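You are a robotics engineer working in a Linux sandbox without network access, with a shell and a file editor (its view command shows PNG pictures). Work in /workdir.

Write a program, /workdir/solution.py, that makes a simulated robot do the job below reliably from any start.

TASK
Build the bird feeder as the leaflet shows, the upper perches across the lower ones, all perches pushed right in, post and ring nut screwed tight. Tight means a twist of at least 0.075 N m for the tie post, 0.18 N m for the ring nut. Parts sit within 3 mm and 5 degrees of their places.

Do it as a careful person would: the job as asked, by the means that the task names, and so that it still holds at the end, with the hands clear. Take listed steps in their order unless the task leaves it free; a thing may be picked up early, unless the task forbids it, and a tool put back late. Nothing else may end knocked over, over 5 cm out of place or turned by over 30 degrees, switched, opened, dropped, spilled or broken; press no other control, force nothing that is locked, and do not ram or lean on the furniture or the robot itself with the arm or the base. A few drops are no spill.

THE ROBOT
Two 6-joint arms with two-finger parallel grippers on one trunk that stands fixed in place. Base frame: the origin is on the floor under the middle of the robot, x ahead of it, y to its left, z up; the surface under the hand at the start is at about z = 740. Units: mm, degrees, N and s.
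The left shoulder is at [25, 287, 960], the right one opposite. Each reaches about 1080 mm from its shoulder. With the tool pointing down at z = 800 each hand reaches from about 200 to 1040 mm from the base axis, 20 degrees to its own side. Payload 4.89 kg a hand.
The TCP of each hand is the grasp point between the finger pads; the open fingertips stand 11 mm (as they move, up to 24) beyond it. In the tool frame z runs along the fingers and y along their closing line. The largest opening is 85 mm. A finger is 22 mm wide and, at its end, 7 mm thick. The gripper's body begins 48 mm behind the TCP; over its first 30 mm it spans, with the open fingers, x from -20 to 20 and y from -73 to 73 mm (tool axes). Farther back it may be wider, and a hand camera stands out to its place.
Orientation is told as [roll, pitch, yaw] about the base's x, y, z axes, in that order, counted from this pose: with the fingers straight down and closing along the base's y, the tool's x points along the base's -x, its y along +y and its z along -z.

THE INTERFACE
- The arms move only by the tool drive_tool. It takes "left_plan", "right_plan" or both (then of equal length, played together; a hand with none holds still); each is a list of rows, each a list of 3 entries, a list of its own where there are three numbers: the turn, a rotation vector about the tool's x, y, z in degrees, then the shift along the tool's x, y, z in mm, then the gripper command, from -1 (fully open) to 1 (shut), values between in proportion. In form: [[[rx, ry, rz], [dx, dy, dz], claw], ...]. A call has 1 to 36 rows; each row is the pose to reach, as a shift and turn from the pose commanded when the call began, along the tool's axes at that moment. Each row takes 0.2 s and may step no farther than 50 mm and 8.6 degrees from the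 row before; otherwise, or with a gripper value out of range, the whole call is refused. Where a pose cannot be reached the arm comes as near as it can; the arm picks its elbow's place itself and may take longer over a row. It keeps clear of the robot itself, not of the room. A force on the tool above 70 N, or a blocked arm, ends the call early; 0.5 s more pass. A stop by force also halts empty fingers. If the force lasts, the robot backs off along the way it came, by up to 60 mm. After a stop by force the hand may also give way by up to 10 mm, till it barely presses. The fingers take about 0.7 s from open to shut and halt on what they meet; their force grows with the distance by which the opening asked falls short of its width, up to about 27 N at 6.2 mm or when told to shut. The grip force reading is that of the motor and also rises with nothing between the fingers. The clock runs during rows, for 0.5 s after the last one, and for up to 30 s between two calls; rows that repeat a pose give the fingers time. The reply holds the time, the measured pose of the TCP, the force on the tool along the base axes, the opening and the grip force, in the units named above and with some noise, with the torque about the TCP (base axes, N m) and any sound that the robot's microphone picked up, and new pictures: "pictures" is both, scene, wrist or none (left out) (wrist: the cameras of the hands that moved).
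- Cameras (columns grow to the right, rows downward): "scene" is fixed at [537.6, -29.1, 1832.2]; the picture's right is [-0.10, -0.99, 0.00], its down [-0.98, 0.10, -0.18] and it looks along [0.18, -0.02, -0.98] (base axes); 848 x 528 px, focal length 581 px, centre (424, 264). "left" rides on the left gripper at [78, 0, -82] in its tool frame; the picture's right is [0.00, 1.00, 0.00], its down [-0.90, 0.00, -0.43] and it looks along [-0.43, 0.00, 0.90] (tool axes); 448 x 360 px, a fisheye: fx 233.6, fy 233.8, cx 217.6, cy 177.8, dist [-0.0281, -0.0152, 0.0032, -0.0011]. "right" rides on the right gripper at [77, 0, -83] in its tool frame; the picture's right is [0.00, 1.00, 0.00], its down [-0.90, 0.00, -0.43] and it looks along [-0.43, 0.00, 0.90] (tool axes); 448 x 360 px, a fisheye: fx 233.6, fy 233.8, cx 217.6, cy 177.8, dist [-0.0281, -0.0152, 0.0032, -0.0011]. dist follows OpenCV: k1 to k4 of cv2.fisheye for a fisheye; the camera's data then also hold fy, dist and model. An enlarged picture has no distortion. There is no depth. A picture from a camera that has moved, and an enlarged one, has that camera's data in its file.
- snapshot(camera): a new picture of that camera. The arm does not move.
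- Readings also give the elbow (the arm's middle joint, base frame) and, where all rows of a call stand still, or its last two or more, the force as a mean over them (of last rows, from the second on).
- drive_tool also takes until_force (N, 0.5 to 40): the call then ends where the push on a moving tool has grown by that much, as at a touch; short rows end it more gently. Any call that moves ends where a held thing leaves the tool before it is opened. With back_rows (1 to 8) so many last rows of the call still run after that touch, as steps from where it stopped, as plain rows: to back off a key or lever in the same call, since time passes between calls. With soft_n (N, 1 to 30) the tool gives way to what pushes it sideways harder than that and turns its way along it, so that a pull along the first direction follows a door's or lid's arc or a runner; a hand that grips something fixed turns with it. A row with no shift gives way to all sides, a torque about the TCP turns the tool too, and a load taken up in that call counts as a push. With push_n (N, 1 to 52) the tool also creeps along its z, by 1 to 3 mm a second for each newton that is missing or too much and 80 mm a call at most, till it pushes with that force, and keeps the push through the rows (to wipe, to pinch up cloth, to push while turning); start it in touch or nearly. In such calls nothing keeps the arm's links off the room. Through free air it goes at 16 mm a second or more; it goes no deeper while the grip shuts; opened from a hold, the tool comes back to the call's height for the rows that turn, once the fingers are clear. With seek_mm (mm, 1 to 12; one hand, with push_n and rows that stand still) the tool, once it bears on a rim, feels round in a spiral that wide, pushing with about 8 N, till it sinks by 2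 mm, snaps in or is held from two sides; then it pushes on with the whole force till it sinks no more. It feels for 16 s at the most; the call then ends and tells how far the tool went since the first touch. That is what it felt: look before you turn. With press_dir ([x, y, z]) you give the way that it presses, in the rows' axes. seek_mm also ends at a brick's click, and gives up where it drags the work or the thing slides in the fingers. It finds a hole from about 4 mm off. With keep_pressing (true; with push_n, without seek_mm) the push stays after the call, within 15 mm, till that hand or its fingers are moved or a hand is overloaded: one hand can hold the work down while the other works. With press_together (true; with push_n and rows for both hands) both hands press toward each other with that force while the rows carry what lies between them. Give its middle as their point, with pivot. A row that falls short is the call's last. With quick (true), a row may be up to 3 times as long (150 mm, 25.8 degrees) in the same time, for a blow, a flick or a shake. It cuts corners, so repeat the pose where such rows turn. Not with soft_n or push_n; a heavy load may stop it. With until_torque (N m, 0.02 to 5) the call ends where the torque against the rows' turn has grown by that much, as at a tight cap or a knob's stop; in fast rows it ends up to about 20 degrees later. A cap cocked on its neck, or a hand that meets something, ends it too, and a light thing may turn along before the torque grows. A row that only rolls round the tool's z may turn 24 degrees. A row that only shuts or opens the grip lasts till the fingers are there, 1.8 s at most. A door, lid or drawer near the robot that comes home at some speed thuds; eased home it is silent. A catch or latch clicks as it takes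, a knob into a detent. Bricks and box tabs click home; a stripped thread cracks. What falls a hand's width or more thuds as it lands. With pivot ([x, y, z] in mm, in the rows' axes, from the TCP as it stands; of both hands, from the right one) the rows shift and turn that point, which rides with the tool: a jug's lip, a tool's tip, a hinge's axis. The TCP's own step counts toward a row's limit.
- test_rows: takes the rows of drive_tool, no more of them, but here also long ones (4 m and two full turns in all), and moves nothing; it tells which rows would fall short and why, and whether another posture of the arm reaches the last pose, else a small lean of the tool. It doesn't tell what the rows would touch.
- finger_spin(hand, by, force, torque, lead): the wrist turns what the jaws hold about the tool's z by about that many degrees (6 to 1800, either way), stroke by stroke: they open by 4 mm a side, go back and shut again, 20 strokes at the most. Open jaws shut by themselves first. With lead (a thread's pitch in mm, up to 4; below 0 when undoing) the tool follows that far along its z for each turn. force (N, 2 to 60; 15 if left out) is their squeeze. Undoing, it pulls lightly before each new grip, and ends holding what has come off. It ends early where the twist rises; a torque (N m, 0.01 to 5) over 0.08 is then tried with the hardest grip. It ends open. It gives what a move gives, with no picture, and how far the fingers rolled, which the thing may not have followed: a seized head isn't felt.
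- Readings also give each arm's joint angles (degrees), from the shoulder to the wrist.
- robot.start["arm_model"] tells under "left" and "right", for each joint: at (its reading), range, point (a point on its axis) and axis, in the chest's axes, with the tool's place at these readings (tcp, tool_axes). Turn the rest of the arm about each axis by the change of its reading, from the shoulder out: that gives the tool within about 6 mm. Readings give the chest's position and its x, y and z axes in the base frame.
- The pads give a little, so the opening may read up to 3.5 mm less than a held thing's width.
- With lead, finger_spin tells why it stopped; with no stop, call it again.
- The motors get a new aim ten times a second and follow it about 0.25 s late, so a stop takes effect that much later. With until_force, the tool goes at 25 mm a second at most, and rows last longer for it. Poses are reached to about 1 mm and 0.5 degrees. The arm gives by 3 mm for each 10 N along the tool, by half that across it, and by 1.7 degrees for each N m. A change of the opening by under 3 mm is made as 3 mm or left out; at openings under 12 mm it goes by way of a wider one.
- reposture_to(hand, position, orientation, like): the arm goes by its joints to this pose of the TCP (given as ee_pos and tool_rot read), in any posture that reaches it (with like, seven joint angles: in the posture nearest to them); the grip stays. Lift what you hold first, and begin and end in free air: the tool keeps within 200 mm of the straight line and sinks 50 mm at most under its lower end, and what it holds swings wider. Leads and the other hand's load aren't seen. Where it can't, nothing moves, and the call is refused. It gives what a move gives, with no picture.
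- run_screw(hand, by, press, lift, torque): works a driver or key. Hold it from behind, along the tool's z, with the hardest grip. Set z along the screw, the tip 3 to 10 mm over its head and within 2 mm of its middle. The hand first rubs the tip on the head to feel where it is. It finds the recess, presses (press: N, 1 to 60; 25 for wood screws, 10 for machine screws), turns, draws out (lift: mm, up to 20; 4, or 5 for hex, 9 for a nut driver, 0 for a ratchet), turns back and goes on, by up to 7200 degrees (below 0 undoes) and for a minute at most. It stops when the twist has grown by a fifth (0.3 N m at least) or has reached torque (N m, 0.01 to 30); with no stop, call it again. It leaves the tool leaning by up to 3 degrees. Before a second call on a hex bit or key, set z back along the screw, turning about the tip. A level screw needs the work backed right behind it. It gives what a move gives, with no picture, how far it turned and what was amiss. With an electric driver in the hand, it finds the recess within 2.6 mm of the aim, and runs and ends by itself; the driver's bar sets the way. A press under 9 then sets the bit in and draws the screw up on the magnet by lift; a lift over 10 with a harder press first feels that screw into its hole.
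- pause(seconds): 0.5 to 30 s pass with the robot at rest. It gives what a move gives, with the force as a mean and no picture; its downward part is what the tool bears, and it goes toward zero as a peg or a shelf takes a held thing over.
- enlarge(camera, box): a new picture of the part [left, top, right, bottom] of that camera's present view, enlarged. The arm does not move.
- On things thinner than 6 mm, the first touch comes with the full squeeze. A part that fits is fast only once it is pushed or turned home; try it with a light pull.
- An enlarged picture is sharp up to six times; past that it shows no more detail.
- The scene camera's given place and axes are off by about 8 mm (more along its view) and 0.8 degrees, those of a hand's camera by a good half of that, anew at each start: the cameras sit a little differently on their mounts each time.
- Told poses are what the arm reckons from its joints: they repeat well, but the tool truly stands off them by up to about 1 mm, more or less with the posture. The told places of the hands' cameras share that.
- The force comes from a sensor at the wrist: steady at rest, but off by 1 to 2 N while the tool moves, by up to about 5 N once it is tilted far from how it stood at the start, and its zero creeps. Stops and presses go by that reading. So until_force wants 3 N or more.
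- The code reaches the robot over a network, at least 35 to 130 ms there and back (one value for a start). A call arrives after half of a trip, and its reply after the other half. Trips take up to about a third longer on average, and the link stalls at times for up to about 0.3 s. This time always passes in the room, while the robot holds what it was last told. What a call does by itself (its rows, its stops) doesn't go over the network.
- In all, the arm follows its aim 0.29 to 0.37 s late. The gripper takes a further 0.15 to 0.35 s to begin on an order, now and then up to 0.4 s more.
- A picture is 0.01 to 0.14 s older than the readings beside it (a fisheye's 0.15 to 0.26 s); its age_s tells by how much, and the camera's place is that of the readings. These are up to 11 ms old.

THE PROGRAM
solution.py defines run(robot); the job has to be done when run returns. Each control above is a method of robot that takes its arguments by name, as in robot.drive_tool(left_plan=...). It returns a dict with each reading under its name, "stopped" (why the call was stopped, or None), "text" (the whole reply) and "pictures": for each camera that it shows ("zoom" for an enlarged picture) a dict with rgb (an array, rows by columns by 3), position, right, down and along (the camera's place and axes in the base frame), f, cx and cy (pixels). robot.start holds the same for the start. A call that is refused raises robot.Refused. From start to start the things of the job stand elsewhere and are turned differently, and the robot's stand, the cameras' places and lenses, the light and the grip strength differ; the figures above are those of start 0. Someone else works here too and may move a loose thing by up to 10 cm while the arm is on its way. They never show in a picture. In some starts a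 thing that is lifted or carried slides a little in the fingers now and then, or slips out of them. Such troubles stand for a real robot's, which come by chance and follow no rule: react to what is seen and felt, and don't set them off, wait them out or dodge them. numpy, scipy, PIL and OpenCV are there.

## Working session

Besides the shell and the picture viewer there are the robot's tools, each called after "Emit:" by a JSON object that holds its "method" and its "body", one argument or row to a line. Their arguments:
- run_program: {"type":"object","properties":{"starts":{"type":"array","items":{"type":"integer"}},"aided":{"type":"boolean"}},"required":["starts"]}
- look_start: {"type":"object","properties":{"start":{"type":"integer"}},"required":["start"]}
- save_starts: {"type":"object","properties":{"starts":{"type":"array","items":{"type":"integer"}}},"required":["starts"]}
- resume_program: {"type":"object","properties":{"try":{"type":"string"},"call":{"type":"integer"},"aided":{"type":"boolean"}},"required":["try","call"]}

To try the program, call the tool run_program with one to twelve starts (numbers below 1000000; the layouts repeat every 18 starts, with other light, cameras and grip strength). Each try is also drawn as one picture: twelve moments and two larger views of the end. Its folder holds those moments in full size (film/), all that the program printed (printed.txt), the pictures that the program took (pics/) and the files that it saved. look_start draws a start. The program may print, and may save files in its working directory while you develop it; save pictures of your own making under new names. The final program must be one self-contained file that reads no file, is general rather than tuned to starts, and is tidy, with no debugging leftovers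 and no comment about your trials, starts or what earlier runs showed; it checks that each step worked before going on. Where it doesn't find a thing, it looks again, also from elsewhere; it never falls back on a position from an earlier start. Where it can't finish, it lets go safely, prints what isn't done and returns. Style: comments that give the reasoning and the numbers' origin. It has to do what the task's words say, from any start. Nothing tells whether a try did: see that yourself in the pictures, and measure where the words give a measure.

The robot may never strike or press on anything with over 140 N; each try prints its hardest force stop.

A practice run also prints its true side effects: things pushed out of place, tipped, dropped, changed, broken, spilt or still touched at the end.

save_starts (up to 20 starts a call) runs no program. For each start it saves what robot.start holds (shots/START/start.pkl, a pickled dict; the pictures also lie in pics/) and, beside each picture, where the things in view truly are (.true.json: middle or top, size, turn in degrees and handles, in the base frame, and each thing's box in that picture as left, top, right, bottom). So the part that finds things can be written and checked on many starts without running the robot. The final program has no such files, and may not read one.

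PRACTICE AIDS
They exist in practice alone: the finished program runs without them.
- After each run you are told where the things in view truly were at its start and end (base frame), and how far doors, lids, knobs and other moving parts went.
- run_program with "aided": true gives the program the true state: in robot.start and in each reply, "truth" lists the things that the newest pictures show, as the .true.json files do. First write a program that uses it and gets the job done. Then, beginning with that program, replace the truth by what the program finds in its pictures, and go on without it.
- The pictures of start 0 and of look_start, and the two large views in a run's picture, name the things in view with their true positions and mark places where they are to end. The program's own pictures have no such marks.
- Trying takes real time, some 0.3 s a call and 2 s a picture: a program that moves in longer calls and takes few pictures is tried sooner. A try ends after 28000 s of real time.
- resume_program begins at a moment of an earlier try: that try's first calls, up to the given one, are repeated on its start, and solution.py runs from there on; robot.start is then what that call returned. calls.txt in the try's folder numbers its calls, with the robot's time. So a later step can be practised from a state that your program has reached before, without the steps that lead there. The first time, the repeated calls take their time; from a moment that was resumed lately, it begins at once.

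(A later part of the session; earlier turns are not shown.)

```bash
cd /workdir && cat src/c_vision.py
```

```text
# -------------------------------------------------------------------- vision
# A part is located by laying the lines of its shape onto the edges in a picture.

TABLE, TRAY, RACK_TOP = 740, 749, 756  # heights of what the parts lie on
LIKELY, SURE = .3, .47  # fits of the right part score from 0.4 to 0.8, those on mere clutter up to about 0.3


def sample(image, xy):
    return cv2.remap(image, np.ascontiguousarray(xy, np.float32), None, cv2.INTER_LINEAR)


class Picture:
    """A picture without distortion, with its camera's pose (x right, y down, z along the view). Pure black is unseen."""

    def __init__(self, rgb, camera, f, centre):
        self.rgb, self.camera, self.f, self.centre = rgb, camera, f, np.asarray(centre, float)
        self.eye = camera[:3, 3]
        self.size = np.array(rgb.shape[1::-1])
        self.cells = {}

    @staticmethod
    def told(data):
        axes = Rotation.from_matrix(np.c_[data["right"], data["down"], data["along"]]).as_matrix()
        return Picture(np.maximum(data["rgb"], 1), pose(axes, data["position"]), data["f"], [data["cx"] - .5, data["cy"] - .5])

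    @staticmethod
    def stitched(tiles):
        """Pictures from one place, as one that looks straight down on the table at 2.2 pixels per mm, about their own."""
        def rays(picture):
            return np.c_[picture.f * np.eye(3, 2), np.r_[picture.centre, 1]] @ picture.camera[:3, :3].T

        eye = tiles[0].eye
        whole = Picture(np.zeros((1400, 2400, 3)), pose(np.c_[-Y, -X, -Z], eye), 2.2 * (eye[2] - TABLE), [1200, 1200])
        total = np.zeros((1400, 2400, 4), np.float32)
        for tile in tiles:
            # The tiles fade into each other, or their seams would pass for edges.
            weight = np.outer(*(np.bartlett(n) ** 4 for n in tile.size[::-1]))[..., None]
            layers = (np.dstack([tile.rgb, np.ones(weight.shape)]) * weight).astype(np.float32)
            total += cv2.warpPerspective(layers, rays(whole) @ np.linalg.inv(rays(tile)), tuple(whole.size))
        whole.rgb = (total[..., :3] / (total[..., 3:] + 1e-30)).round().astype(np.uint8)
        return whole

    def less(self, shape, T):
        """The picture with what a shape hides marked as unseen."""
        return Picture(self.rgb * ~self.silhouette(shape, T, 1)[..., None], self.camera, self.f, self.centre)

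    @cached_property
    def seen(self):
        return cv2.erode(self.rgb[..., 1], np.ones((7, 7))) > 0

    def seen_from(self, camera):
        return Picture(self.rgb, camera, self.f, self.centre)

    def project(self, points):
        p = apply(inv(self.camera), points)
        return p[..., :2] / np.maximum(p[..., 2:], 1) * self.f + self.centre

    def scale(self, point):
        """Pixels per mm at a point."""
        return self.f / max(apply(inv(self.camera), point)[2], 1)

    def at_height(self, xy, z):
        ray = np.r_[(np.asarray(xy) - self.centre) / self.f, 1] @ self.camera[:3, :3].T
        return self.eye + ray * (z - self.eye[2]) / ray[2]

    def around(self, point, radius):
        """The cut-out that shows what is within radius of a point."""
        middle, half = np.clip(self.project(point), 0, self.size), radius * self.scale(point) + 8
        (left, top), (right, bottom) = np.clip([middle - half, middle + half], 0, self.size).astype(int)
        return Picture(self.rgb[top:bottom, left:right], self.camera, self.f, self.centre - [left, top])

    def shrunk(self, times):
        times = max(1, round(times))
        rgb = cv2.resize(self.rgb, None, fx=1 / times, fy=1 / times, interpolation=cv2.INTER_AREA)
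        return Picture(rgb, self.camera, self.f / times, (self.centre + .5) / times - .5)

    @cached_property
    def coarse(self):
        """The picture at about a pixel per mm of the table."""
        return self.shrunk(self.scale(self.at_height(self.size / 2, TRAY)))

    @cached_property
    def steepness(self):
        """For each pixel, the sine of the angle at which it looks down."""
        rays = np.dstack(np.meshgrid(*(np.arange(n) - c for n, c in zip(self.size, self.centre)), self.f))
        return -unit(rays) @ self.camera[2, :3]

    def silhouette(self, shape, T, margin=0):
        mask = np.zeros(self.rgb.shape[:2], np.uint8)
        width = round(2 * margin * self.scale(T[:3, 3]))
        for corners in shape.solids:
            hull = cv2.convexHull(self.project(apply(T, corners)).round().astype(np.int32))
            cv2.fillConvexPoly(mask, hull, 1)
            if width:
                cv2.polylines(mask, [hull], True, 1, width)
        return mask > 0

    def without(self, known):
        """The picture with the edges of known things, given as (shape, pose), wiped out."""
        copy, free = self.seen_from(self.camera), np.ones(self.rgb.shape[:2], bool)
        for shape, T in known:
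            if not shape.clear:
                free &= ~self.silhouette(shape, T, 1)
        gx, gy, grain = self.slopes
        copy.slopes = gx * free[..., None], gy * free[..., None], grain
        return copy

    @cached_property
    def slopes(self):
        """Colour gradients, and their usual size. The root makes the grain equal in light and shade."""
        tone = cv2.GaussianBlur(np.sqrt(self.rgb.astype(np.float32) + 10), (0, 0), .9)
        gx, gy = (cv2.Sobel(tone, cv2.CV_32F, *d, scale=1 / 8) * self.seen[..., None] for d in ((1, 0), (0, 1)))
        return gx, gy, float(np.median(np.sqrt((gx ** 2 + gy ** 2).sum(2))[self.seen | ~self.seen.any()])) + .005

    @cached_property
    def colours(self):
        """Masks by colour. Hues are log ratios to green, set so that the table's wood reads alike in any light."""
        tone = np.log(cv2.blur(self.rgb, (3, 3)).astype(np.float32) + 4)
        light = tone[..., 1]
        red, blue = tone[..., 0] - light, tone[..., 2] - light
        wood = (red > 0) & (blue > -.75) & (blue < -.12)
        if wood.mean() > .1:
            # Under a warm light the walls and the floor pass as well; the wood is the yellower half.
            wood &= blue < blue[wood].mean()
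            red, blue = red - np.median(red[wood]) + .17, blue - np.median(blue[wood]) - .37
        around = cv2.resize(cv2.medianBlur(cv2.resize(self.rgb[..., 1], (128, 128)), 15), tuple(self.size))
        green, yellow = (red < -.15) & (blue < -.1), (red > -.05) & (blue < -.8)
        masks = {"green": green, "yellow": yellow, "wood": (red > 0) & (blue < -.19) & ~yellow,
                 "black": (light < np.log(around + 4.0) - .4) & ~green & ~yellow,
                 "white": (blue > -.19) & (light > np.median(light) - .2) & ~green, "grey": blue > -.09, "any": ~green & ~yellow}
        return {name: mask & self.seen for name, mask in masks.items()}

    def coloured(self, kind, T, known):
        """The shares that have a part's colour: of its silhouette, and of a rim round that, less what is known."""
        inner, outer = (self.silhouette(kind.shape, T, margin) for margin in (0, 8))
        for other, at in known:
            outer &= ~self.silhouette(other, at, 2)
        return [self.colours[kind.colour][area].sum() / (area.sum() + 1) for area in (inner, outer & ~inner)]

    def lines(self, shape, T, blockers=(), every=1):
        """The shape's line points that show: place, pixel, direction across the line, pixels per mm of shift."""
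        points, directions = shape.outline(apply(inv(T), self.eye), every)
        points = apply(T, points)
        xy = self.project(points)
        normals = np.cross(directions @ T[:3, :3].T, unit(points - self.eye))
        keep = (xy > 3).all(1) & (xy < self.size - 4).all(1) & (norm(normals, axis=1) > .25)
        keep[keep] = self.seen[tuple(xy[keep].astype(int).T[::-1])]
        for other, at in blockers:
            keep[keep] = ~other.hides(apply(inv(at), points[keep]), apply(inv(at), self.eye))
        points, normals = points[keep], normals[keep]
        across = normals @ self.camera[:3, :2]
        length = norm(across, axis=1, keepdims=True)
        lever = normals / length * self.f / ((points - self.eye) @ self.camera[:3, 2:3])
        return points, xy[keep], across / length, lever

    def edges_near(self, xy, across, reach):
        """Offset, strength (0 to 1) and rise in brightness (-1 to 1) of the best edge within reach pixels of each line point."""
        steps = np.arange(-reach - 1, reach + 2)
        track = xy[:, None] + steps[:, None] * across[:, None]
        along = (across[:, ::-1] * [1, -1])[:, None]
        gx, gy = (sum(sample(g, track + k * along) for k in (-2, 0, 2)) / 3 for g in self.slopes[:2])
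        nx, ny = across.T[:, :, None, None]
        slope = gx * nx + gy * ny
        power = norm(slope, axis=2)
        clean = np.maximum(power - norm(gx * ny - gy * nx, axis=2) - self.slopes[2], 0)[:, 1:-1]
        before, here, after = power[:, :-2], power[:, 1:-1], power[:, 2:]
        peak = (here >= before) & (here > after)
        offset = steps[1:-1] + peak * .5 * (before - after) / np.minimum(before - 2 * here + after, -1e-6)
        strength = peak * clean / (clean + 3 * self.slopes[2])
        best = np.arange(len(xy)), np.argmax(strength * np.exp(-(offset / reach) ** 2), axis=1)
        return offset[best], strength[best], strength[best] * unit(slope[:, 1:-1][best]).sum(1) / np.sqrt(3)

    def edge_cells(self, cell):
        """Edge strength in eight directions, pooled over cells; less its local mean, so clutter does not count."""
        if cell not in self.cells:
            gx, gy, grain = self.slopes
            xx, xy, yy = ((a * b).sum(2) for a, b in ((gx, gx), (gx, gy), (gy, gy)))
            maps = []
            for a in np.arange(8) * np.pi / 8:
                c, s = float(np.cos(a)), float(np.sin(a))
                power = np.maximum(c * c * xx + 2 * c * s * xy + s * s * yy, 0)
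                clean = np.maximum(np.sqrt(power) - 1.5 * np.sqrt(np.maximum(xx + yy - power, 0)) - grain, 0)
                clean = cv2.dilate(cv2.blur(clean / (clean + 3 * grain), (3, 3)), np.ones((cell | 1, cell | 1)))
                pooled = cv2.blur(clean, (cell, cell))[cell // 2::cell, cell // 2::cell]
                maps.append(pooled - .7 * cv2.blur(pooled, (9, 9)))
            self.cells[cell] = np.array(maps)
        return self.cells[cell]

    def votes(self, shape, poses, cell, n, blockers=()):
        """For each pose, how well its lines meet edges when it is slid by up to n cells each way."""
        padded = np.pad(self.edge_cells(cell), ((0, 0), (n, n), (n, n)))
        windows = np.lib.stride_tricks.sliding_window_view(padded, (2 * n + 1, 2 * n + 1), (1, 2))
        for T in poses:
            _, xy, across, _ = self.lines(shape, T, blockers, every=len(shape.points) // 450 + 1)
            direction = np.round(np.arctan2(across[:, 1], across[:, 0]) / np.pi * 8).astype(int) % 8
            u, v = np.minimum((xy + .5) // cell, np.array(windows.shape[2:0:-1]) - 1).astype(int).T
            yield windows[direction, v, u].sum(0) / (len(xy) + 10)

    def search(self, shape, poses, radius, spread, step, blockers=()):
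        """Slides each pose over the picture in steps, by up to radius; (vote, pose) at its best place, best first.

        spread (3x3) weighs the shifts in space that would give the same shift in the picture.
        """
        middle = apply(poses[0], shape.middle)
        cell = max(2, round(step * self.scale(middle)))
        n = int(radius * self.scale(middle) / cell) + 1
        J = (self.project(middle + np.eye(3)) - self.project(middle)).T
        to_space = spread @ J.T @ np.linalg.inv(J @ spread @ J.T)
        found = []
        for T, votes in zip(poses, self.votes(shape, poses, cell, n, blockers)):
            dv, du = np.unravel_index(votes.argmax(), votes.shape)
            found.append((float(votes.max()), shift(to_space @ (np.array([du, dv]) - n) * cell) @ T))
        return sorted(found, key=lambda f: -f[0])

    def likeness(self, shape, poses, height, within):
        """For each pixel, the best vote for one of the poses (with their middle at that height) lying there."""
        cell, n = 2 if shape.radius < 30 else 3, 22  # the perspective is taken to be the same over a tile of n cells each way
        rows, columns = self.edge_cells(cell).shape[1:]
        tiles = list(itertools.product(range(n, rows + n, 2 * n + 1), range(n, columns + n, 2 * n + 1)))
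        spots = [self.at_height(np.array([u, v]) * cell, height) for v, u in tiles]
        trials = [(tile, shift(spot * [1, 1, 0]) @ T) for tile, spot in zip(tiles, spots) if within(spot, 70) for T in poses]
        best = np.zeros((rows + 2 * n + 1, columns + 2 * n + 1), np.float32)
        for ((v, u), _), votes in zip(trials, self.votes(shape, [T for _, T in trials], cell, n)):
            tile = best[v - n:v + n + 1, u - n:u + n + 1]
            np.maximum(tile, votes, out=tile)
        return cv2.resize(best, None, fx=cell, fy=cell)[:self.size[1], :self.size[0]]


class Fit:
    """A shape's pose in a picture, refined from start by least squares on its edges.

    What is known beforehand: the pose is near expected, within sigma (three shifts, three turns) about frame.
    score is the share of the shape's lines that lie on a clear edge; holds tells if that bears the expectation out.
    """

    def __init__(self, picture, shape, start, expected, frame, sigma, blockers=(), reaches=(8, 6, 4, 3, 2, 2)):
        self.pose, self.score, self.merit, self.count, self.holds = start, 0.0, -1.0, 0, False
        # A blurred camera moves edges up to a pixel to their dark side, which would pass for nearness: a seventh unknown.
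        prior = np.diag(1 / np.square(np.r_[sigma, .6]))
        for reach in reaches:
            points, xy, across, lever = picture.lines(shape, self.pose, blockers)
            if len(xy) < 20:
                return
            offset, strength, rise = picture.edges_near(xy, across, reach)
            off = np.r_[six(inv(frame) @ self.pose @ inv(expected) @ frame), 0]
            here = frame @ shift(off[:3])
            lever = lever @ frame[:3, :3]
            J = np.c_[lever, np.radians(np.cross(apply(inv(here), points), lever)), rise]
            step = np.zeros(7)
            for _ in range(4):
                # Neighbouring points share their errors, so each counts for less than its half pixel of scatter.
                w = .4 * strength / (1 + ((offset - J @ step) / (.3 * reach)) ** 2) ** 2
                step = np.linalg.solve(J.T @ (J * w[:, None]) + prior, J.T @ (w * offset) - prior @ off)
            self.pose = about(here, motion(step[:6])) @ self.pose
        self.count = len(xy)
        self.score = float(np.sum(strength * np.exp(-(offset - J @ step) ** 2)) / (len(xy) + 10))
        self.merit = self.score - .004 * float(off @ prior @ off)
        # Near a known pose less evidence is needed, and least for a clear tube, whose inner edges are faint.
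        self.holds = self.score > (.16 if shape.clear else .26)


def locate(picture, shape, expected, frame, sigma, blockers=(), tries=24, keep=4):
    """The best Fit near an expected pose. It starts from many poses, as parallel edges can trap a single start."""
    sigma = np.asarray(sigma, float)
    draws = np.random.default_rng(0).uniform(-1.6, 1.6, (tries, 6)) * sigma
    draws[0] = 0
    spread = frame[:3, :3] @ np.diag(sigma[:3] ** 2) @ frame[:3, :3].T
    poses = [about(frame, motion(d)) @ expected for d in draws]
    found = picture.search(shape, poses, 3.5 * sigma[:3].max(), spread, min(shape.radius / 22, 2), blockers)
    starts = [expected] + [T for _, T in found[:keep]]
    return max((Fit(picture, shape, T, expected, frame, sigma, blockers) for T in starts), key=lambda fit: fit.merit)


def resting_poses(kind, up, floor):
    """The kind lying on a level floor with the given direction up, middle over the origin, in 6 degree steps of turn."""
    lying = turn(unit(np.cross(up, Z) if abs(up[2]) < 1 else X) * angle(up, Z)) @ shift(-kind.shape.middle)
    lying = shift(Z * (floor - apply(lying, kind.shape.corners)[:, 2].min())) @ lying
    repeats = sum(np.allclose(S[:3, :3] @ up, up) for S in kind.alike)
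    return [turn(Z * a) @ lying for a in np.arange(0, 360 / repeats, 6 if repeats < ROUND else 360)]


def grounded(kind, T, eye):
    """One view tells little of a part's distance, so it is slid along the line of sight to a height where it can lie."""
    lowest, sight = apply(T, kind.shape.corners)[:, 2].min(), unit(apply(T, kind.shape.middle) - eye)
    floor = TRAY if kind is HOLDER else np.clip(lowest, TABLE, RACK_TOP + 10)
    return shift(sight * (floor - lowest) / min(sight[2], -.3)) @ T


def overlap(a, at_a, b, at_b):
    """Do two shapes claim the same space, or one stand within the other?"""
    apart = norm(apply(at_a, a.middle) - apply(at_b, b.middle))
    if apart > a.radius + b.radius:
        return False
    if a is b and apart < .9 * np.ptp(a.corners, axis=0).min():
        return True
    for shape, other, T in ((a, b, inv(at_b) @ at_a), (b, a, inv(at_a) @ at_b)):
        if np.mean(other.distance(apply(T, shape.points[::7])) < -.5) > .04:
            return True
    return False


def near_alike(kind, A, B, mm, degrees):
    """Are two poses of a part the same, within limits, if its symmetry is allowed for?"""
    if norm(apply(A, kind.shape.middle) - apply(B, kind.shape.middle)) > mm:
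        return False
    return any(np.trace((inv(A) @ B @ S)[:3, :3]) > 1 + 2 * np.cos(np.radians(degrees)) for S in kind.alike)


def recognise(picture, kind, ups, spot, known):
    """The best Fit of a part that lies near a spot with one of the given directions up, or None.

    known: (shape, pose) of what is accounted for. Their edges are no evidence for another part.
    """
    shape = kind.shape
    near = picture.around(spot, 2.1 * shape.radius + 10)
    if near.size.min() < 24:
        return None
    known = [(other, T) for other, T in known if norm(apply(T, other.middle) - spot) < other.radius + 2 * shape.radius + 150]
    near = near.shrunk(near.scale(spot) * shape.radius / 110).without(known)
    blockers = [(other, T) for other, T in known if other.radius > 40 and not other.clear]
    floor = (RACK_TOP if kind is PERCH else TRAY) - 3
    # A part that lies across a tray's rim leans, the more the smaller it is.
    lean, fits = min(22, 600 / shape.radius), []
    for leans in ([Z * 0], [rot(Z * a) @ X * lean for a in range(0, 360, 60)]):
        trials = []
        for up in ups:
            poses = [shift(spot * [1, 1, 0]) @ T for T in resting_poses(kind, up, floor)[::1 + len(leans) // 6]]
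            poses = [about(shift(apply(T, shape.middle)), turn(way)) @ T for T in poses for way in leans]
            found, taken = near.search(shape, poses, shape.radius, np.diag([1, 1, 1e-4]), shape.radius / 25), []
            for vote, T in found[:10]:
                if vote > .75 * found[0][0] and not any(near_alike(kind, T, other, 8, 14) for _, other in taken):
                    taken.append((vote, T))
            trials += taken[:3]
        trials.sort(key=lambda trial: -trial[0])
        for vote, T in trials[:10]:
            if vote < .6 * trials[0][0]:
                break
            for _ in range(2):
                fit = locate(near, shape, T, shift(apply(T, shape.middle)), [3, 3, 5, .4 * lean, .4 * lean, 3], blockers, 30, 2)
                T = fit.pose = grounded(kind, fit.pose, near.eye)
                if fit.score < .2:
                    break
            if fit.count and not any(overlap(shape, T, *other) for other in known):
                shown = fit.count / (len(near.lines(shape, T)[0]) + 1)
                filled, spilt = picture.coarse.coloured(kind, T, known)
                # A plain side of a part fits many things, so a view with few lines counts for less.
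                plain = min(len(shape.outline(apply(inv(T), near.eye))[0]) / (.5 * len(shape.points)), 1) ** .6
                fit.merit = fit.score * min(shown / .6, 1) * plain - max(0, .25 - filled)
                # The dark green parts' inner edges hardly show, but their colour is theirs alone.
                fit.merit += .3 * (filled - spilt - .4) * (kind.colour == "green")
                fits.append(fit)
        if not .25 < max((fit.merit for fit in fits), default=0) < SURE or shape.radius > 90:
            break
    return max(fits, key=lambda fit: fit.merit, default=None)


def find(pictures, kind, wanted, known, within):
    """Fits of up to wanted parts of a kind that lie loose in any of the pictures, best first.

    within(point, margin) tells whether a part may lie at a point.
    """
    shape, fits, smaller = kind.shape, [], [picture.coarse for picture in pictures]
    width = int(min(shape.radius, 60) * smaller[0].scale(smaller[0].at_height(smaller[0].size / 2, TRAY))) | 1
    telling = kind.colour in ("green", "yellow")
    # Edges alone are weak evidence, so a part without a telling colour is first sought as it usually lies.
    for ups, least in [(kind.ups, LIKELY)] if telling else [(kind.ups[:1], LIKELY), (kind.ups[1:], SURE)]:
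        if len(fits) >= wanted or not ups:
            break
        poses = [T for up in ups for T in resting_poses(kind, up, TRAY)]
        height, looks = apply(poses[0], shape.middle)[2], 0
        lures = [coarse.colours[kind.colour].astype(np.float32) if telling else
                 coarse.without(known).likeness(shape, poses[::1 + len(poses) // 20], height, within) for coarse in smaller]
        # A flat view shows a part's flanks, which lures more than its top does, but it is the worse view.
        for lure, coarse in zip(lures, smaller):
            lure *= coarse.steepness
            for other, T in known:
                lure[coarse.silhouette(other, T, 3 * telling)] = 0
        for _ in range(400):
            heats = np.array([cv2.blur(lure, (width, width)) if telling else lure for lure in lures])
            k, row, column = np.unravel_index(heats.argmax(), heats.shape)
            sure = [(shape, fit.pose) for fit in fits if fit.merit > SURE]
            if len(sure) >= wanted or heats.max() < .04 or looks >= 12 + 4 * wanted:
                break
            spot = smaller[k].at_height([column, row], height)
            looks += within(spot, 20)
            fit = within(spot, 20) and recognise(pictures[k], kind, ups, spot, known + sure)
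            if fit and fit.merit > least and within(apply(fit.pose, shape.middle), 10):
                rivals = [other for other in fits if overlap(shape, fit.pose, shape, other.pose)]
                if all(other.merit < fit.merit for other in rivals):
                    fits = [other for other in fits if other not in rivals] + [fit]
                if fit.merit > SURE and fit in fits:
                    # What was found may be a neighbour of what drew the look, so the spot stays open.
                    for lure, coarse in zip(lures, smaller):
                        lure[coarse.silhouette(shape, fit.pose, 3)] = 0
                    continue
            cv2.circle(lures[k], (int(column), int(row)), int(.7 * width), 0, -1)
    return sorted(fits, key=lambda fit: -fit.merit)[:wanted]


class Table:
    """The table top, from a left and a right picture of it: its front edge, its ends, and where it is bare.

    The left end is at a wall. leaflet is the pose of the card that stands on it.
    """

    def __init__(self, pictures):
        self.xs, self.ys = np.arange(480, 1240, 4.0), np.arange(-800, 800, 4.0)
        self.grid = block(self.xs, self.ys, (0,)).reshape(len(self.xs), -1, 3)

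        def where(colour):
            left, right = (sample(picture.coarse.colours[colour].astype(np.uint8), picture.coarse.project(self.grid + Z * TABLE))
                           for picture in pictures)
            # Seams and knots are no obstacles, hence the median.
            return cv2.medianBlur(np.where(self.grid[..., 1] > 0, left, right), 5) > 0

        wood, self.bare = where("wood"), ~where("grey")
        # The trays leave a rim of bare wood along the front edge, and the floor before it has none.
        self.front = self.xs[np.argmax(wood[:, np.abs(self.ys) < 400].mean(1) > .6)]
        along = self.ys[wood[(self.xs > self.front) & (self.xs < self.front + 400)].mean(0) > .4]
        if np.ptp(np.r_[along, 0]) < 800:
            raise Trouble("the table is not to be made out")
        self.end, self.wall = along.min(), along.max()
        self.leaflet = self._card((where("white") & (self.ys > self.end) & (self.ys < self.wall)).astype(np.float32) - wood)

    def _card(self, whiteness):
        """Its lower edge is where a band as wide as the card is white, with wood before it and at its ends."""
        band = np.full((13, 113), -.6, np.float32)
        band[:5], band[5:, 4:-4] = -1, 1
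        best = (-np.inf,)
        for yaw in range(-25, 26):  # it faces the robot
            turning = cv2.getRotationMatrix2D((200, 130), -yaw, 1)
            scores = cv2.filter2D(cv2.warpAffine(whiteness, turning, whiteness.shape[::-1]), -1, band, anchor=(56, 5))
            row, column = np.unravel_index(scores.argmax(), scores.shape)
            best = max(best, (scores.max(), yaw, *cv2.invertAffineTransform(turning) @ [column, row - .5, 1]))
        _, yaw, column, row = best
        return pose(rot(Z * yaw), [self.xs[0] + 4 * row, self.ys[0] + 4 * column, TABLE])

    def off_wall(self, points):
        """How far points are from the wall, which ends about level with the table's front edge."""
        return np.maximum(self.wall - points[..., 1], self.front - 40 - points[..., 0])

    def holds(self, point, margin):
        return bool(self.front - margin < point[0] < self.front + 560 + margin and self.end - margin < point[1] < self.wall + margin)
```

```bash
cd /workdir && cat src/d_arm.py src/e_plan.py
```

```text
# ---------------------------------------------------------------------- arms
# Link lengths are those of robot.start["arm_model"]; the right arm is the left one's mirror image.
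# The program works out the joints itself, so that it knows where the wrist and forearm go.

LEFT, RIGHT = 1, -1
DOWN = np.diag([-1.0, 1, -1])
PAN = np.array([60, 420, 960.0])
STRAIGHT = np.array([[-1.0, 0, 0], [0, 0, -1], [0, -1, 0]])  # the tool's axes with all joints at zero
# The joints' ranges less a margin; that also keeps the elbow and the wrist off their singular postures.
LOWEST, HIGHEST = np.array([[-120, -85, 14, -55, 22, -166], [120, 105, 155, 262, 158, 166]])
BALL = 56  # radius of the balls that enclose the arm's links
WIDEST = 85


def swivel(axis, degrees):
    a, K = np.radians(degrees)[..., None, None], np.cross(np.eye(3), axis)
    return np.eye(3) + np.sin(a) * K + (1 - np.cos(a)) * (K @ K)


def mirror(side, poses):
    flip = np.array([1, side, 1, 1])
    return poses * flip * flip[:, None]


def joints_for(side, tools):
    """Joint angles, elbow up, for any array of tool poses; NaN where the arm does not reach."""
    tools = mirror(side, tools)
    x, y, z = np.moveaxis(tools[..., :3, 3] - 242 * tools[..., :3, 2] - PAN, -1, 0)
    with np.errstate(invalid="ignore"):
        out = np.sqrt(x * x + y * y - 134 ** 2)
        pan = -np.arctan2(y, x) - np.arctan2(134, out)
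        R = swivel(Z, np.degrees(pan)) @ tools[..., :3, :3] @ STRAIGHT
        pitch = np.arctan2(R[..., 0, 1], R[..., 2, 1])
        u, v = out - 100 * np.cos(pitch), z + 100 * np.sin(pitch)
        elbow = np.arccos((u * u + v * v - 425 ** 2 - 392 ** 2) / (2 * 425 * 392))
        lift = np.arctan2(u, v) - np.arctan2(392 * np.sin(elbow), 425 + 392 * np.cos(elbow))
        q = np.degrees(np.stack([pan, lift, elbow, (lift + elbow - pitch + 1.3) % (2 * np.pi) - 1.3,
                                 np.arccos(R[..., 1, 1]), np.arctan2(R[..., 1, 0], -R[..., 1, 2])], -1))
    return np.where(((q > LOWEST) & (q < HIGHEST)).all(-1, keepdims=True), q, np.nan)


def forward(side, q):
    """The tool's pose and the centres of the arm's balls, for any array of joint angles."""
    pan, lift, elbow, pitch, yaw, roll = np.moveaxis(q, -1, 0)
    plane = swivel(Z, -pan)
    upper, fore, link = (plane @ swivel(Y, a) for a in (lift, lift + elbow, lift + elbow - pitch))
    R = link @ swivel(X, yaw) @ swivel(Y, roll) @ STRAIGHT
    aside = 134 * plane[..., 1]
    legs = [(425 * upper[..., 2], 5), (aside, 2), (392 * fore[..., 2], 6), (-aside, 2), (100 * link[..., 0], 2), (50 * R[..., 2], 1)]
    balls = (PAN - aside)[..., None, :] + np.cumsum(np.stack([leg / n for leg, n in legs for _ in range(n)], -2), -2)
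    tools = np.zeros(pan.shape + (4, 4))
    tools[..., :3, :3], tools[..., :3, 3], tools[..., 3, 3] = R, balls[..., -1, :] + 192 * R[..., 2], 1
    return mirror(side, tools), balls * [1, side, 1]


def fingertip(gap):
    """How far the fingertips stand beyond the TCP: 11 mm when open, 24 mm when nearly shut."""
    return 24 - 13 * (max(gap / 2 - 4.6, 0) / 37.9) ** 2.1


def hand_boxes(narrow, wide):
    """(low, high) corners, in tool axes and on the +y side, of the hand as it moves between two openings."""
    inner, outer, near, far = narrow / 2, wide / 2, fingertip(wide), fingertip(narrow)
    return np.array([[(-11, inner, near - 37.5), (11, outer + 7.5, far)],  # pad
                     [(-8, inner + 7, near - 37.5), (8, outer + 15, far - 12)],  # back of the finger
                     [(-19.5, inner + 1.5, near - 60), (19.5, outer + 31, far - 38.5)],  # knuckle
                     [(-20, -75, -85), (20, 61 + .28 * outer, -48)],  # palm and linkage
                     [(-38, -38, -142), (38, 38, -78)],  # body
                     [(-59, -20, -126), (-37, 20, -78)],  # block at its back
                     [(37, -21, -125), (111, 21, -69)]])  # camera


@lru_cache(None)
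def hand_shape(gap):
    return Shape(mirrored([block(*box.T) for box in hand_boxes(gap, gap)[:6]], 1), step=8)


def eased(steps):
    """Shares of a way that is so many full steps long, with shorter steps at both ends."""
    n = int(steps) + 3 if steps > 2 else int(steps) + 1
    weights = np.minimum(np.minimum(np.arange(n), np.arange(n)[::-1]) + 1, 3)
    return np.cumsum(weights) / weights.sum()


class Arm:
    """One arm with its hand and camera.

    load: the thing it holds. taken, hold: that thing's pose in tool axes, as it was gripped and as it was last seen.
    goal: where it is to go, in the dish's axes.
    width: the opening that the jaws shut to. aimed: where the tool would stand if nothing pushed on it.
    """

    def __init__(self, robot, side):
        self.robot, self.side, self.name = robot, side, "left" if side == LEFT else "right"
        self.read(robot.start)
        self.asked = self.width = self.gap
        self.load = self.taken = self.hold = self.goal = None
        self.lens = {key: value for key, value in robot.start["pictures"][self.name].items() if key != "rgb"}
        self.camera = inv(self.tool) @ Picture.told(robot.start["pictures"][self.name]).camera
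        self.mount = np.eye(4)  # from the camera's told place to its true one, in tool axes

    def read(self, reply):
        position, angles, joints, self.force, self.torque = (np.array(reply[f"{self.name}_{key}"]) for key in (
            "ee_pos", "tool_rot", "joint angles", "contact_force", "wrist_torque"))
        self.gap = float(reply[f"{self.name}_finger_gap"])
        self.tool = self.aimed = pose(Rotation.from_euler("xyz", angles, degrees=True).as_matrix() @ DOWN, position)
        self.joints = np.delete(joints, 2)  # the third reading is a joint that this arm does not have
        return reply

    def drive(self, poses, **options):
        """Goes through the poses; returns the last reply."""
        while True:
            # In free air the rows are reckoned from the measured pose, so that errors do not add up.
            rows = [six(inv(self.aimed if self.is_pressing else self.tool) @ T) for T in poses[:36]]
            # Past half a turn a rotation vector flips, so a new call begins before that.
            rows = list(itertools.takewhile(lambda row: norm(row[3:]) < 170, rows))
            claw = float(np.clip(1 - 2 * self.asked / WIDEST, -1, 1))
            plan = [[row[3:].tolist(), row[:3].tolist(), claw] for row in rows]
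            reply = self.read(self.robot.drive_tool(**{self.name + "_plan": plan}, **options))
            reached, poses = poses[len(rows) - 1], poses[len(rows):]
            if not reply["stopped"] and "push_n" not in options:
                self.aimed = reached
            if self.load:
                self.load.pose = self.tool @ self.hold
                if self.is_empty:
                    raise Trouble(f"the {self.load.kind.name} slipped out of the {self.name} hand")
            if reply["stopped"] or not poses or not self.is_at(reached, 6):
                return reply

    @property
    def hand(self):
        """The hand as something that hides things from a camera."""
        return hand_shape(round(self.gap)), self.tool

    @property
    def is_empty(self):
        return self.gap < self.width - 5

    @property
    def is_pressing(self):
        """The arm gives by 1.5 to 3 mm for each 10 N, so that a push shows as a lag behind its aim."""
        return 1.5 < norm((self.aimed - self.tool)[:3, 3]) < 25 and norm(self.force) > 5

    @property
    def grasp(self):
        """The present hold on the load, in the form that grasps_of gives."""
        return inv(self.hold)[None], np.array([self.width]), np.zeros(1)

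    def is_at(self, target, mm):
        off = six(inv(self.tool) @ target)
        return norm(off[:3]) < mm and norm(off[3:]) < 1.4

    def line(self, target, step):
        """Poses along the straight way to a target; rows may be 50 mm and 8.6 degrees long, and these stay under that."""
        way = six(inv(self.tool) @ target)
        return [self.tool @ motion(way * share) for share in eased(max(norm(way[:3]) / step, norm(way[3:]) / 7))]

    def follow(self, poses):
        """Moves through free air. The last pose is repeated so that the arm is at rest when it is read."""
        reply = self.drive(poses + poses[-1:])
        if reply["stopped"] or not self.is_at(poses[-1], 8):
            raise Trouble(f"the {self.name} arm was stopped on its way ({reply['stopped'] or 'fell short'})")

    def move(self, target, step=25):
        self.follow(self.line(target, step))

    def feel(self, target, force, step):
        """Moves until the push has grown by force; returns the mm that are left of the way."""
        way = unit(target[:3, 3] - self.tool[:3, 3])
        self.drive(self.line(target, step), until_force=force)
        return float((target[:3, 3] - self.tool[:3, 3]) @ way)

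    def grip(self, gap):
        if self.is_pressing:
            # The push is eased off first, or the hand would lunge as it lets go.
            self.drive([self.tool] * 2)
        self.asked, self.aimed = gap, self.tool
        self.drive([self.tool])

    def open_to(self, gap):
        if self.asked == 0 or abs(gap - self.gap) > 2:
            self.grip(gap)

    def seek(self, way, width, force):
        """Pushes along a way and feels round for a hole."""
        self.drive([self.tool] * 2, push_n=force, seek_mm=width, press_dir=(way @ self.tool[:3, :3]).tolist())

    def picture(self, point, radius):
        """An enlarged picture of what is within radius of a point."""
        x, y, z = apply(inv(self.tool @ self.mount @ self.camera), point)
        off_axis = np.arctan2(np.hypot(x, y), z)
        bent = off_axis * (1 + np.dot(self.lens["dist"], off_axis ** np.array([2, 4, 6, 8])))
        middle = np.array([self.lens["cx"], self.lens["cy"]]) + self.lens["f"] * bent * unit(np.array([x, y]))
        # A box of under 75 px would be enlarged more than six times, which shows no more.
        half = np.clip(self.lens["f"] * np.arctan(radius / norm([x, y, z])), 38, 150)
        middle = np.clip(middle, half, np.array([448, 360]) - half)
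        box = np.r_[middle - half, middle + half].astype(int).tolist()
        told = Picture.told(self.robot.enlarge(camera=self.name, box=box)["pictures"]["zoom"])
        return told.seen_from(about(self.tool, self.mount) @ told.camera)

    def overview(self):
        """A picture of all the table that lies before the fingers, from tiles of 22 degrees that overlap a little."""
        self.open_to(WIDEST)
        eye = (self.tool @ self.camera)[:3, 3]
        tiles = [self.picture(eye + rot(-Y * pitch) @ rot(X * aside) @ Z * -500, 100) for pitch in (2, 20, 38) for aside in range(-38, 39, 19)]
        return Picture.stitched(tiles).less(*self.hand)
# ------------------------------------------------------------------ planning

STANDOFF = 65  # this far ahead of the TCP a part is in the middle of the hand camera's picture
OPEN = 11  # the jaws open this much wider than what they take: 5 mm a side, several times the error of a look
TRANSIT = 835  # above the tallest loose part but the post, in case something lies where it was not seen


class Thing:
    """A part and where it is. home is its place in the dish's axes once it is built in, and done tells that it was checked there."""

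    def __init__(self, kind, at):
        self.kind, self.pose, self.home, self.done = kind, at, None, False

    @property
    def middle(self):
        return apply(self.pose, self.kind.shape.middle)

    @property
    def lowest(self):
        return apply(self.pose, self.kind.shape.corners)[:, 2].min()

    @property
    def cloud(self):
        return apply(self.pose, self.kind.shape.skin)


def box_distance(points, boxes):
    """For each point, how far it is outside the nearest box (a little less near corners)."""
    points, low, high = np.ascontiguousarray(points.T), boxes[:, 0, :, None], boxes[:, 1, :, None]
    return np.maximum(low - points, points - high).max(1).min(0)


def hand_distance(points, tool, boxes):
    points = apply(inv(tool), points)
    points[:, 1] = np.abs(points[:, 1])
    return box_distance(points, boxes)


def swept(boxes):
    """The boxes as they come in along the tool's z from the standoff."""
    return boxes - np.array([Z * STANDOFF, Z * 0])


def box_corners(boxes):
    corners = np.vstack([block(*box.T) for box in boxes])
    return np.vstack([corners, corners * [1, -1, 1]])


def arm_cloud(side, tool, gap):
    """Points all over an arm and its hand, for the other one to keep clear of."""
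    points = [apply(tool, hand_shape(round(gap)).skin), apply(tool, block((37, 62, 87, 111), (-21, 0, 21), (-125, -97, -69)))]
    q = joints_for(side, tool)
    if not np.isnan(q[0]):
        points.append((forward(side, q)[1][:, None] + BALL * unit(block(*[(-3, -1, 1, 3)] * 3))).reshape(-1, 3))
    return np.vstack(points)


class Room:
    """What an arm has to keep clear of: clouds of points, the table top, and the wall beside it."""

    def __init__(self, clouds, table):
        self.points, self.table = np.vstack(clouds), table
        self.tree = cKDTree(self.points)
        cells, cell_of = np.unique(np.round(self.points / 20), axis=0, return_inverse=True)
        self.cells, self.cell_of = cells * 20, cell_of.ravel()

    def _nearest(self, distance, enough):
        # No point is more than 18 mm from the middle of its cell, so most cells need no closer look.
        return distance(self.points[(distance(self.cells) < enough + 18)[self.cell_of]]).min(initial=enough)

    def hand_slack(self, tool, boxes, enough):
        return self._nearest(lambda points: hand_distance(points, tool, boxes), enough)

    def load_slack(self, shape, at, enough):
        box = np.array([[shape.corners.min(0), shape.corners.max(0)]])
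        return self._nearest(lambda points: box_distance(apply(inv(at), points), box), enough)

    def arm_slack(self, balls, enough):
        apart = self.tree.query(balls, distance_upper_bound=BALL + enough)[0].min()
        return min(apart, balls[:, 2].min() - TRAY, self.table.off_wall(balls).min(), BALL + enough) - BALL


@lru_cache(None)
def grasps_of(kind):
    """Ways to hold a kind of part: the tool's poses in the part's axes, the widths, and how poor each hold is."""
    shape, found = kind.shape, []
    for closing, width, best in kind.pinches:
        u, tip = np.roll(closing, 1), fingertip(width)
        face = best + block(np.arange(-35, 36.0), np.arange(-35, 36.0), (0,)) @ np.array([u, np.cross(closing, u), closing])
        for side, depth in itertools.product((-1, 1), (-.45, .45)):
            face = face[shape.distance(face + closing * side * (width / 2 + depth)) * depth > 0]
        step = float(np.clip(np.sqrt(len(face)) / 8, 2, 6))
        offsets = list(itertools.product(np.arange(-4, 5) * step, np.arange(-30, 16, step)))
        # Nothing else of the part may come within 1.5 mm of the hand, on the way in or when it has shut.
        boxes = np.vstack([hand_boxes(width + 4, width + 4), swept(hand_boxes(width + OPEN, width + OPEN))]) + [[-1.5], [1.5]]
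        for degrees, roll in itertools.product(range(0, 360, 15), (1, -1)):
            along = rot(closing * degrees) @ u
            frame = pose(np.c_[np.cross(closing * roll, along), closing * roll, along], best)
            touch, choices = apply(inv(frame), face)[:, ::2], []
            for offset in offsets:
                on = touch - offset
                on = on[(np.abs(on[:, 0]) < 10) & (on[:, 1] < tip - 1) & (on[:, 1] > tip - 34)]
                if len(on) > min(.15 * len(face), 100):
                    x, z = on.mean(0)
                    # Good: a wide patch, near the best place, on the middle of the pad's front half.
                    choices.append((7 / np.sqrt(on.var(0).sum()) + 6 / np.sqrt(len(on)) + norm([x, z] + np.array(offset)) / 14
                                    + abs(x) / 8 + max(tip - z - 15, 0) / 8 + max(6 - tip + z, 0) / 2, offset))
            depths = set()
            for cost, (x, z) in sorted(choices):
                tool = frame @ shift([x, 0, z])
                key = (z, np.sign(x) if abs(x) > step else 0)
                if key not in depths and cost < min(choices)[0] + 2 and hand_distance(shape.skin, tool, boxes).min() > 0:
                    depths.add(key)
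                    found.append((tool, width, cost))
    return tuple(np.array(column) for column in zip(*found))


class Site:
    """A place where a hand is to hold a part.

    poses: the part's poses to choose from. way: motions that the held part goes through, the first being none.
    floor: how low a finger may go. extra(tools): a further cost, if any. bias: a cost for each of the poses.
    """

    def __init__(self, poses, way, room, floor=TRAY, extra=None, bias=0):
        self.poses, self.way, self.room = np.array(poses), np.array(way), room
        self.floor, self.extra, self.bias = floor, extra, bias

    def path(self, tools):
        return np.concatenate([(tools @ shift(-Z * STANDOFF))[..., None, :, :], self.way @ tools[..., None, :, :]], -3)

    def strain(self, side, tools, widths):
        """The part of the cost that can be had for all tool poses at once: reach, joint limits, height above the floor."""
        cost = np.full(tools.shape[:2], np.inf)
        for width in np.unique(widths):
            pick = (tools[..., 2, 2] < -.2) & (widths == width)[:, None]
            T = tools[pick]
            q = joints_for(side, self.path(T))
            heights = T[:, 2, :3] @ box_corners(hand_boxes(width, width + OPEN)).T + T[:, 2, 3:]
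            low = heights.min(1, initial=np.inf)
            c = (np.maximum(1 - np.minimum(q - LOWEST, HIGHEST - q) / 18, 0) ** 2).sum(2).max(1, initial=0) * 2
            c += np.maximum(TRAY + 2.5 - low, 0) / 2 + (1 + T[:, 2, 2]) ** 2 * 2 + np.abs(q[:, 1, 5]) / 600
            c += self.extra(T) if self.extra else 0
            smooth = np.abs(np.diff(q, axis=1)).max((1, 2), initial=0) < 100
            cost[pick] = np.where(smooth & (low > self.floor + 1), c, np.inf)
        return cost + self.bias

    def crowding(self, side, tool, width, least=1):
        """The rest of the cost: it rises as hand or arm come within 8 mm of anything, and they have to keep the least."""
        path = self.path(tool)
        empty, holding = swept(hand_boxes(width, width + OPEN)), hand_boxes(width, width)
        # The palm and the camera are known less well than the fingers, and move more when the tool turns.
        empty[3:] += [[-3], [3]]
        holding[3:] += [[-3], [3]]
        slack = self.room.arm_slack(forward(side, joints_for(side, path))[1].reshape(-1, 3), 30) / 3
        for k, T in enumerate(path[1:]):
            if slack > least:
                slack = min(slack, self.room.hand_slack(T, holding if k else empty, 8))
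        return (8 - min(slack, 8)) ** 2 / 12 if slack > least else np.inf


def choose(side, grasps, sites, limit=np.inf):
    """The grasp that suits all the sites best: (cost, width, tool pose at each site, number of the pose taken there).

    None if there is none under the limit. Clearances are slow to reckon, so only the front runner's are.
    """
    holds, widths, poor = grasps
    tools = [site.poses[None] @ holds[:, None] for site in sites]
    costs = [site.strain(side, T, widths) for site, T in zip(sites, tools)]
    done = [np.zeros(cost.shape, bool) for cost in costs]
    total = poor + sum(cost.min(1) for cost in costs)
    for _ in range(8000):
        g = total.argmin()
        if not total[g] < limit:
            break
        taken = [int(cost[g].argmin()) for cost in costs]
        open_ = [s for s, v in enumerate(taken) if not done[s][g, v]]
        if not open_:
            return float(total[g]), float(widths[g]), [T[g, v] for T, v in zip(tools, taken)], taken
        s, v = open_[0], taken[open_[0]]
        done[s][g, v] = True
        # A grasp is chosen with a mm to spare, so that it still serves when it has turned out a little otherwise.
        costs[s][g, v] += sites[s].crowding(side, tools[s][g, v], widths[g], int(len(holds) > 1))
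        total[g] = poor[g] + sum(cost[g].min() for cost in costs)
    return None


def handiness(side, grasps, site, poses):
    """For each pose in which a part might lie in the open, the cost of taking it from there to a site."""
    holds, widths, poor = grasps
    tools = site.poses[None] @ holds[:, None]
    strains = site.strain(side, tools, widths)
    costs = poor + strains.min(1)
    for g in np.flatnonzero(np.isfinite(costs)):
        costs[g] += site.crowding(side, tools[g, strains[g].argmin()], widths[g])
    best = np.argsort(costs)[:150]
    tools, lying = poses[None] @ holds[best, None], Site(poses, [np.eye(4)], None)
    strains = lying.strain(side, tools, widths[best])
    able = np.isfinite(strains)
    balls = forward(side, joints_for(side, lying.path(tools[able])))[1]
    strains[able] += np.where(np.minimum(balls[..., 2] - TRAY, site.room.table.off_wall(balls)).min((1, 2)) > BALL + 12, 0, np.inf)
    return (costs[best, None] + strains).min(0)


def route(arm, target, room, margin=25):
    """Poses from where an arm is to a target, by straight runs in joint space between a few trial postures.

    The way keeps margin mm from everything and stays above TRANSIT, except close to its ends. What the hand
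    carries stays over the table, where it can be picked up again if it slips; an empty hand stays off the trunk.
    """
    side, ends = arm.side, np.array([arm.tool, target])
    nearest = room.table.front + 20 - 12 * (25 - margin) if arm.load else 320
    q_ends = joints_for(side, ends)
    if np.isnan(q_ends[0, 0]):
        q_ends[0] = arm.joints
    if np.isnan(q_ends[1, 0]):
        raise Trouble(f"the {arm.name} arm does not reach where it should go")
    boxes = hand_boxes(arm.gap, arm.gap)
    corners = box_corners(boxes)
    if arm.load:
        corners = np.vstack([corners, apply(arm.hold, arm.load.kind.shape.corners)])

    def slack(tool, balls):
        points = apply(tool, corners)
        least = min(room.hand_slack(tool, boxes, margin), room.arm_slack(balls, margin), room.table.off_wall(points).min())
        if arm.load:
            least = min(least, room.load_slack(arm.load.kind.shape, tool @ arm.hold, margin))
        return np.array([least - margin, points[:, 2].min() - TRANSIT, tool[0, 3] - nearest])

    short = [np.minimum(slack(T, balls), 0) - 2 for T, balls in zip(*forward(side, q_ends))]

    def is_free(q):
        tool, balls = forward(side, q)
        away = [np.maximum(norm(tool[:3, 3] - T[:3, 3]) - np.array([35, 0, 0]), 0) for T in ends]
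        allowed = [np.minimum(s + np.array([.25, .5, .2]) * mm, 0) for s, mm in zip(short, away)]
        return (slack(tool, balls) >= np.minimum(*allowed)).all()

    def length(a, b):
        """In rows: joint speeds that keep the tool under 40 mm and 7 degrees a row."""
        return np.sqrt((((b - a) / [2.5, 3, 4, 7, 7, 7]) ** 2).sum(-1))

    def run(a, b, steps):
        return a + (b - a) * steps[:, None]

    random = np.random.default_rng(0)
    vias = [shift(Z * up - unit(np.r_[T[:2, 3] - PAN[:2] * [1, side], 0]) * back) @ T
            for T in ends for up in (0, 50, 110, 190, 280) for back in (0, 70, 150) if up or back]
    nodes = np.vstack([q_ends, joints_for(side, np.array(vias))])
    nodes = nodes[~np.isnan(nodes[:, 0])]
    checked = {}
    for extra in (0, 40, 120):
        a, b = nodes[random.integers(len(nodes), size=(2, extra))]
        blends = np.clip(a + (b - a) * random.random((extra, 6)) + random.normal(0, [4, 6, 8, 15, 15, 15], (extra, 6)), LOWEST, HIGHEST)
        nodes = np.vstack([nodes] + [q for q in blends if is_free(q)])
        graph = length(nodes[:, None], nodes) + 1
        while True:
            for (i, j), free in checked.items():
                if not free:
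                    graph[i, j] = graph[j, i] = np.inf
            distance, before = dijkstra(graph, indices=1, return_predecessors=True)
            if np.isinf(distance[0]):
                break
            chain = [0]
            while chain[-1] != 1:
                chain.append(int(before[chain[-1]]))
            for i, j in zip(chain, chain[1:]):
                if (i, j) not in checked:
                    steps = np.linspace(0, 1, int(2.5 * graph[i, j]) + 2)[1:]
                    checked[i, j] = all(is_free(q) for q in random.permutation(run(nodes[i], nodes[j], steps)))
                if not checked[i, j]:
                    break
            else:
                return rows_along(side, nodes[chain], ends)
    if margin > 10:
        return route(arm, target, room, margin - 8)
    raise Trouble(f"there is no free way for the {arm.name} arm")


def rows_along(side, postures, ends):
    """Tool poses, a row apart, along straight runs between postures; they slow down at each corner."""
    poses = []
    for a, b in zip(postures, postures[1:]):
        fine = forward(side, np.linspace(a, b, 30))[0]
        steps = np.abs([norm(six(inv(A) @ B).reshape(2, 3), axis=1) for A, B in zip(fine, fine[1:])]) / [40, 7]
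        poses += list(forward(side, a + (b - a) * eased(steps.max() * 29)[:, None])[0])
    return poses[:-1] + [ends[1]]
```

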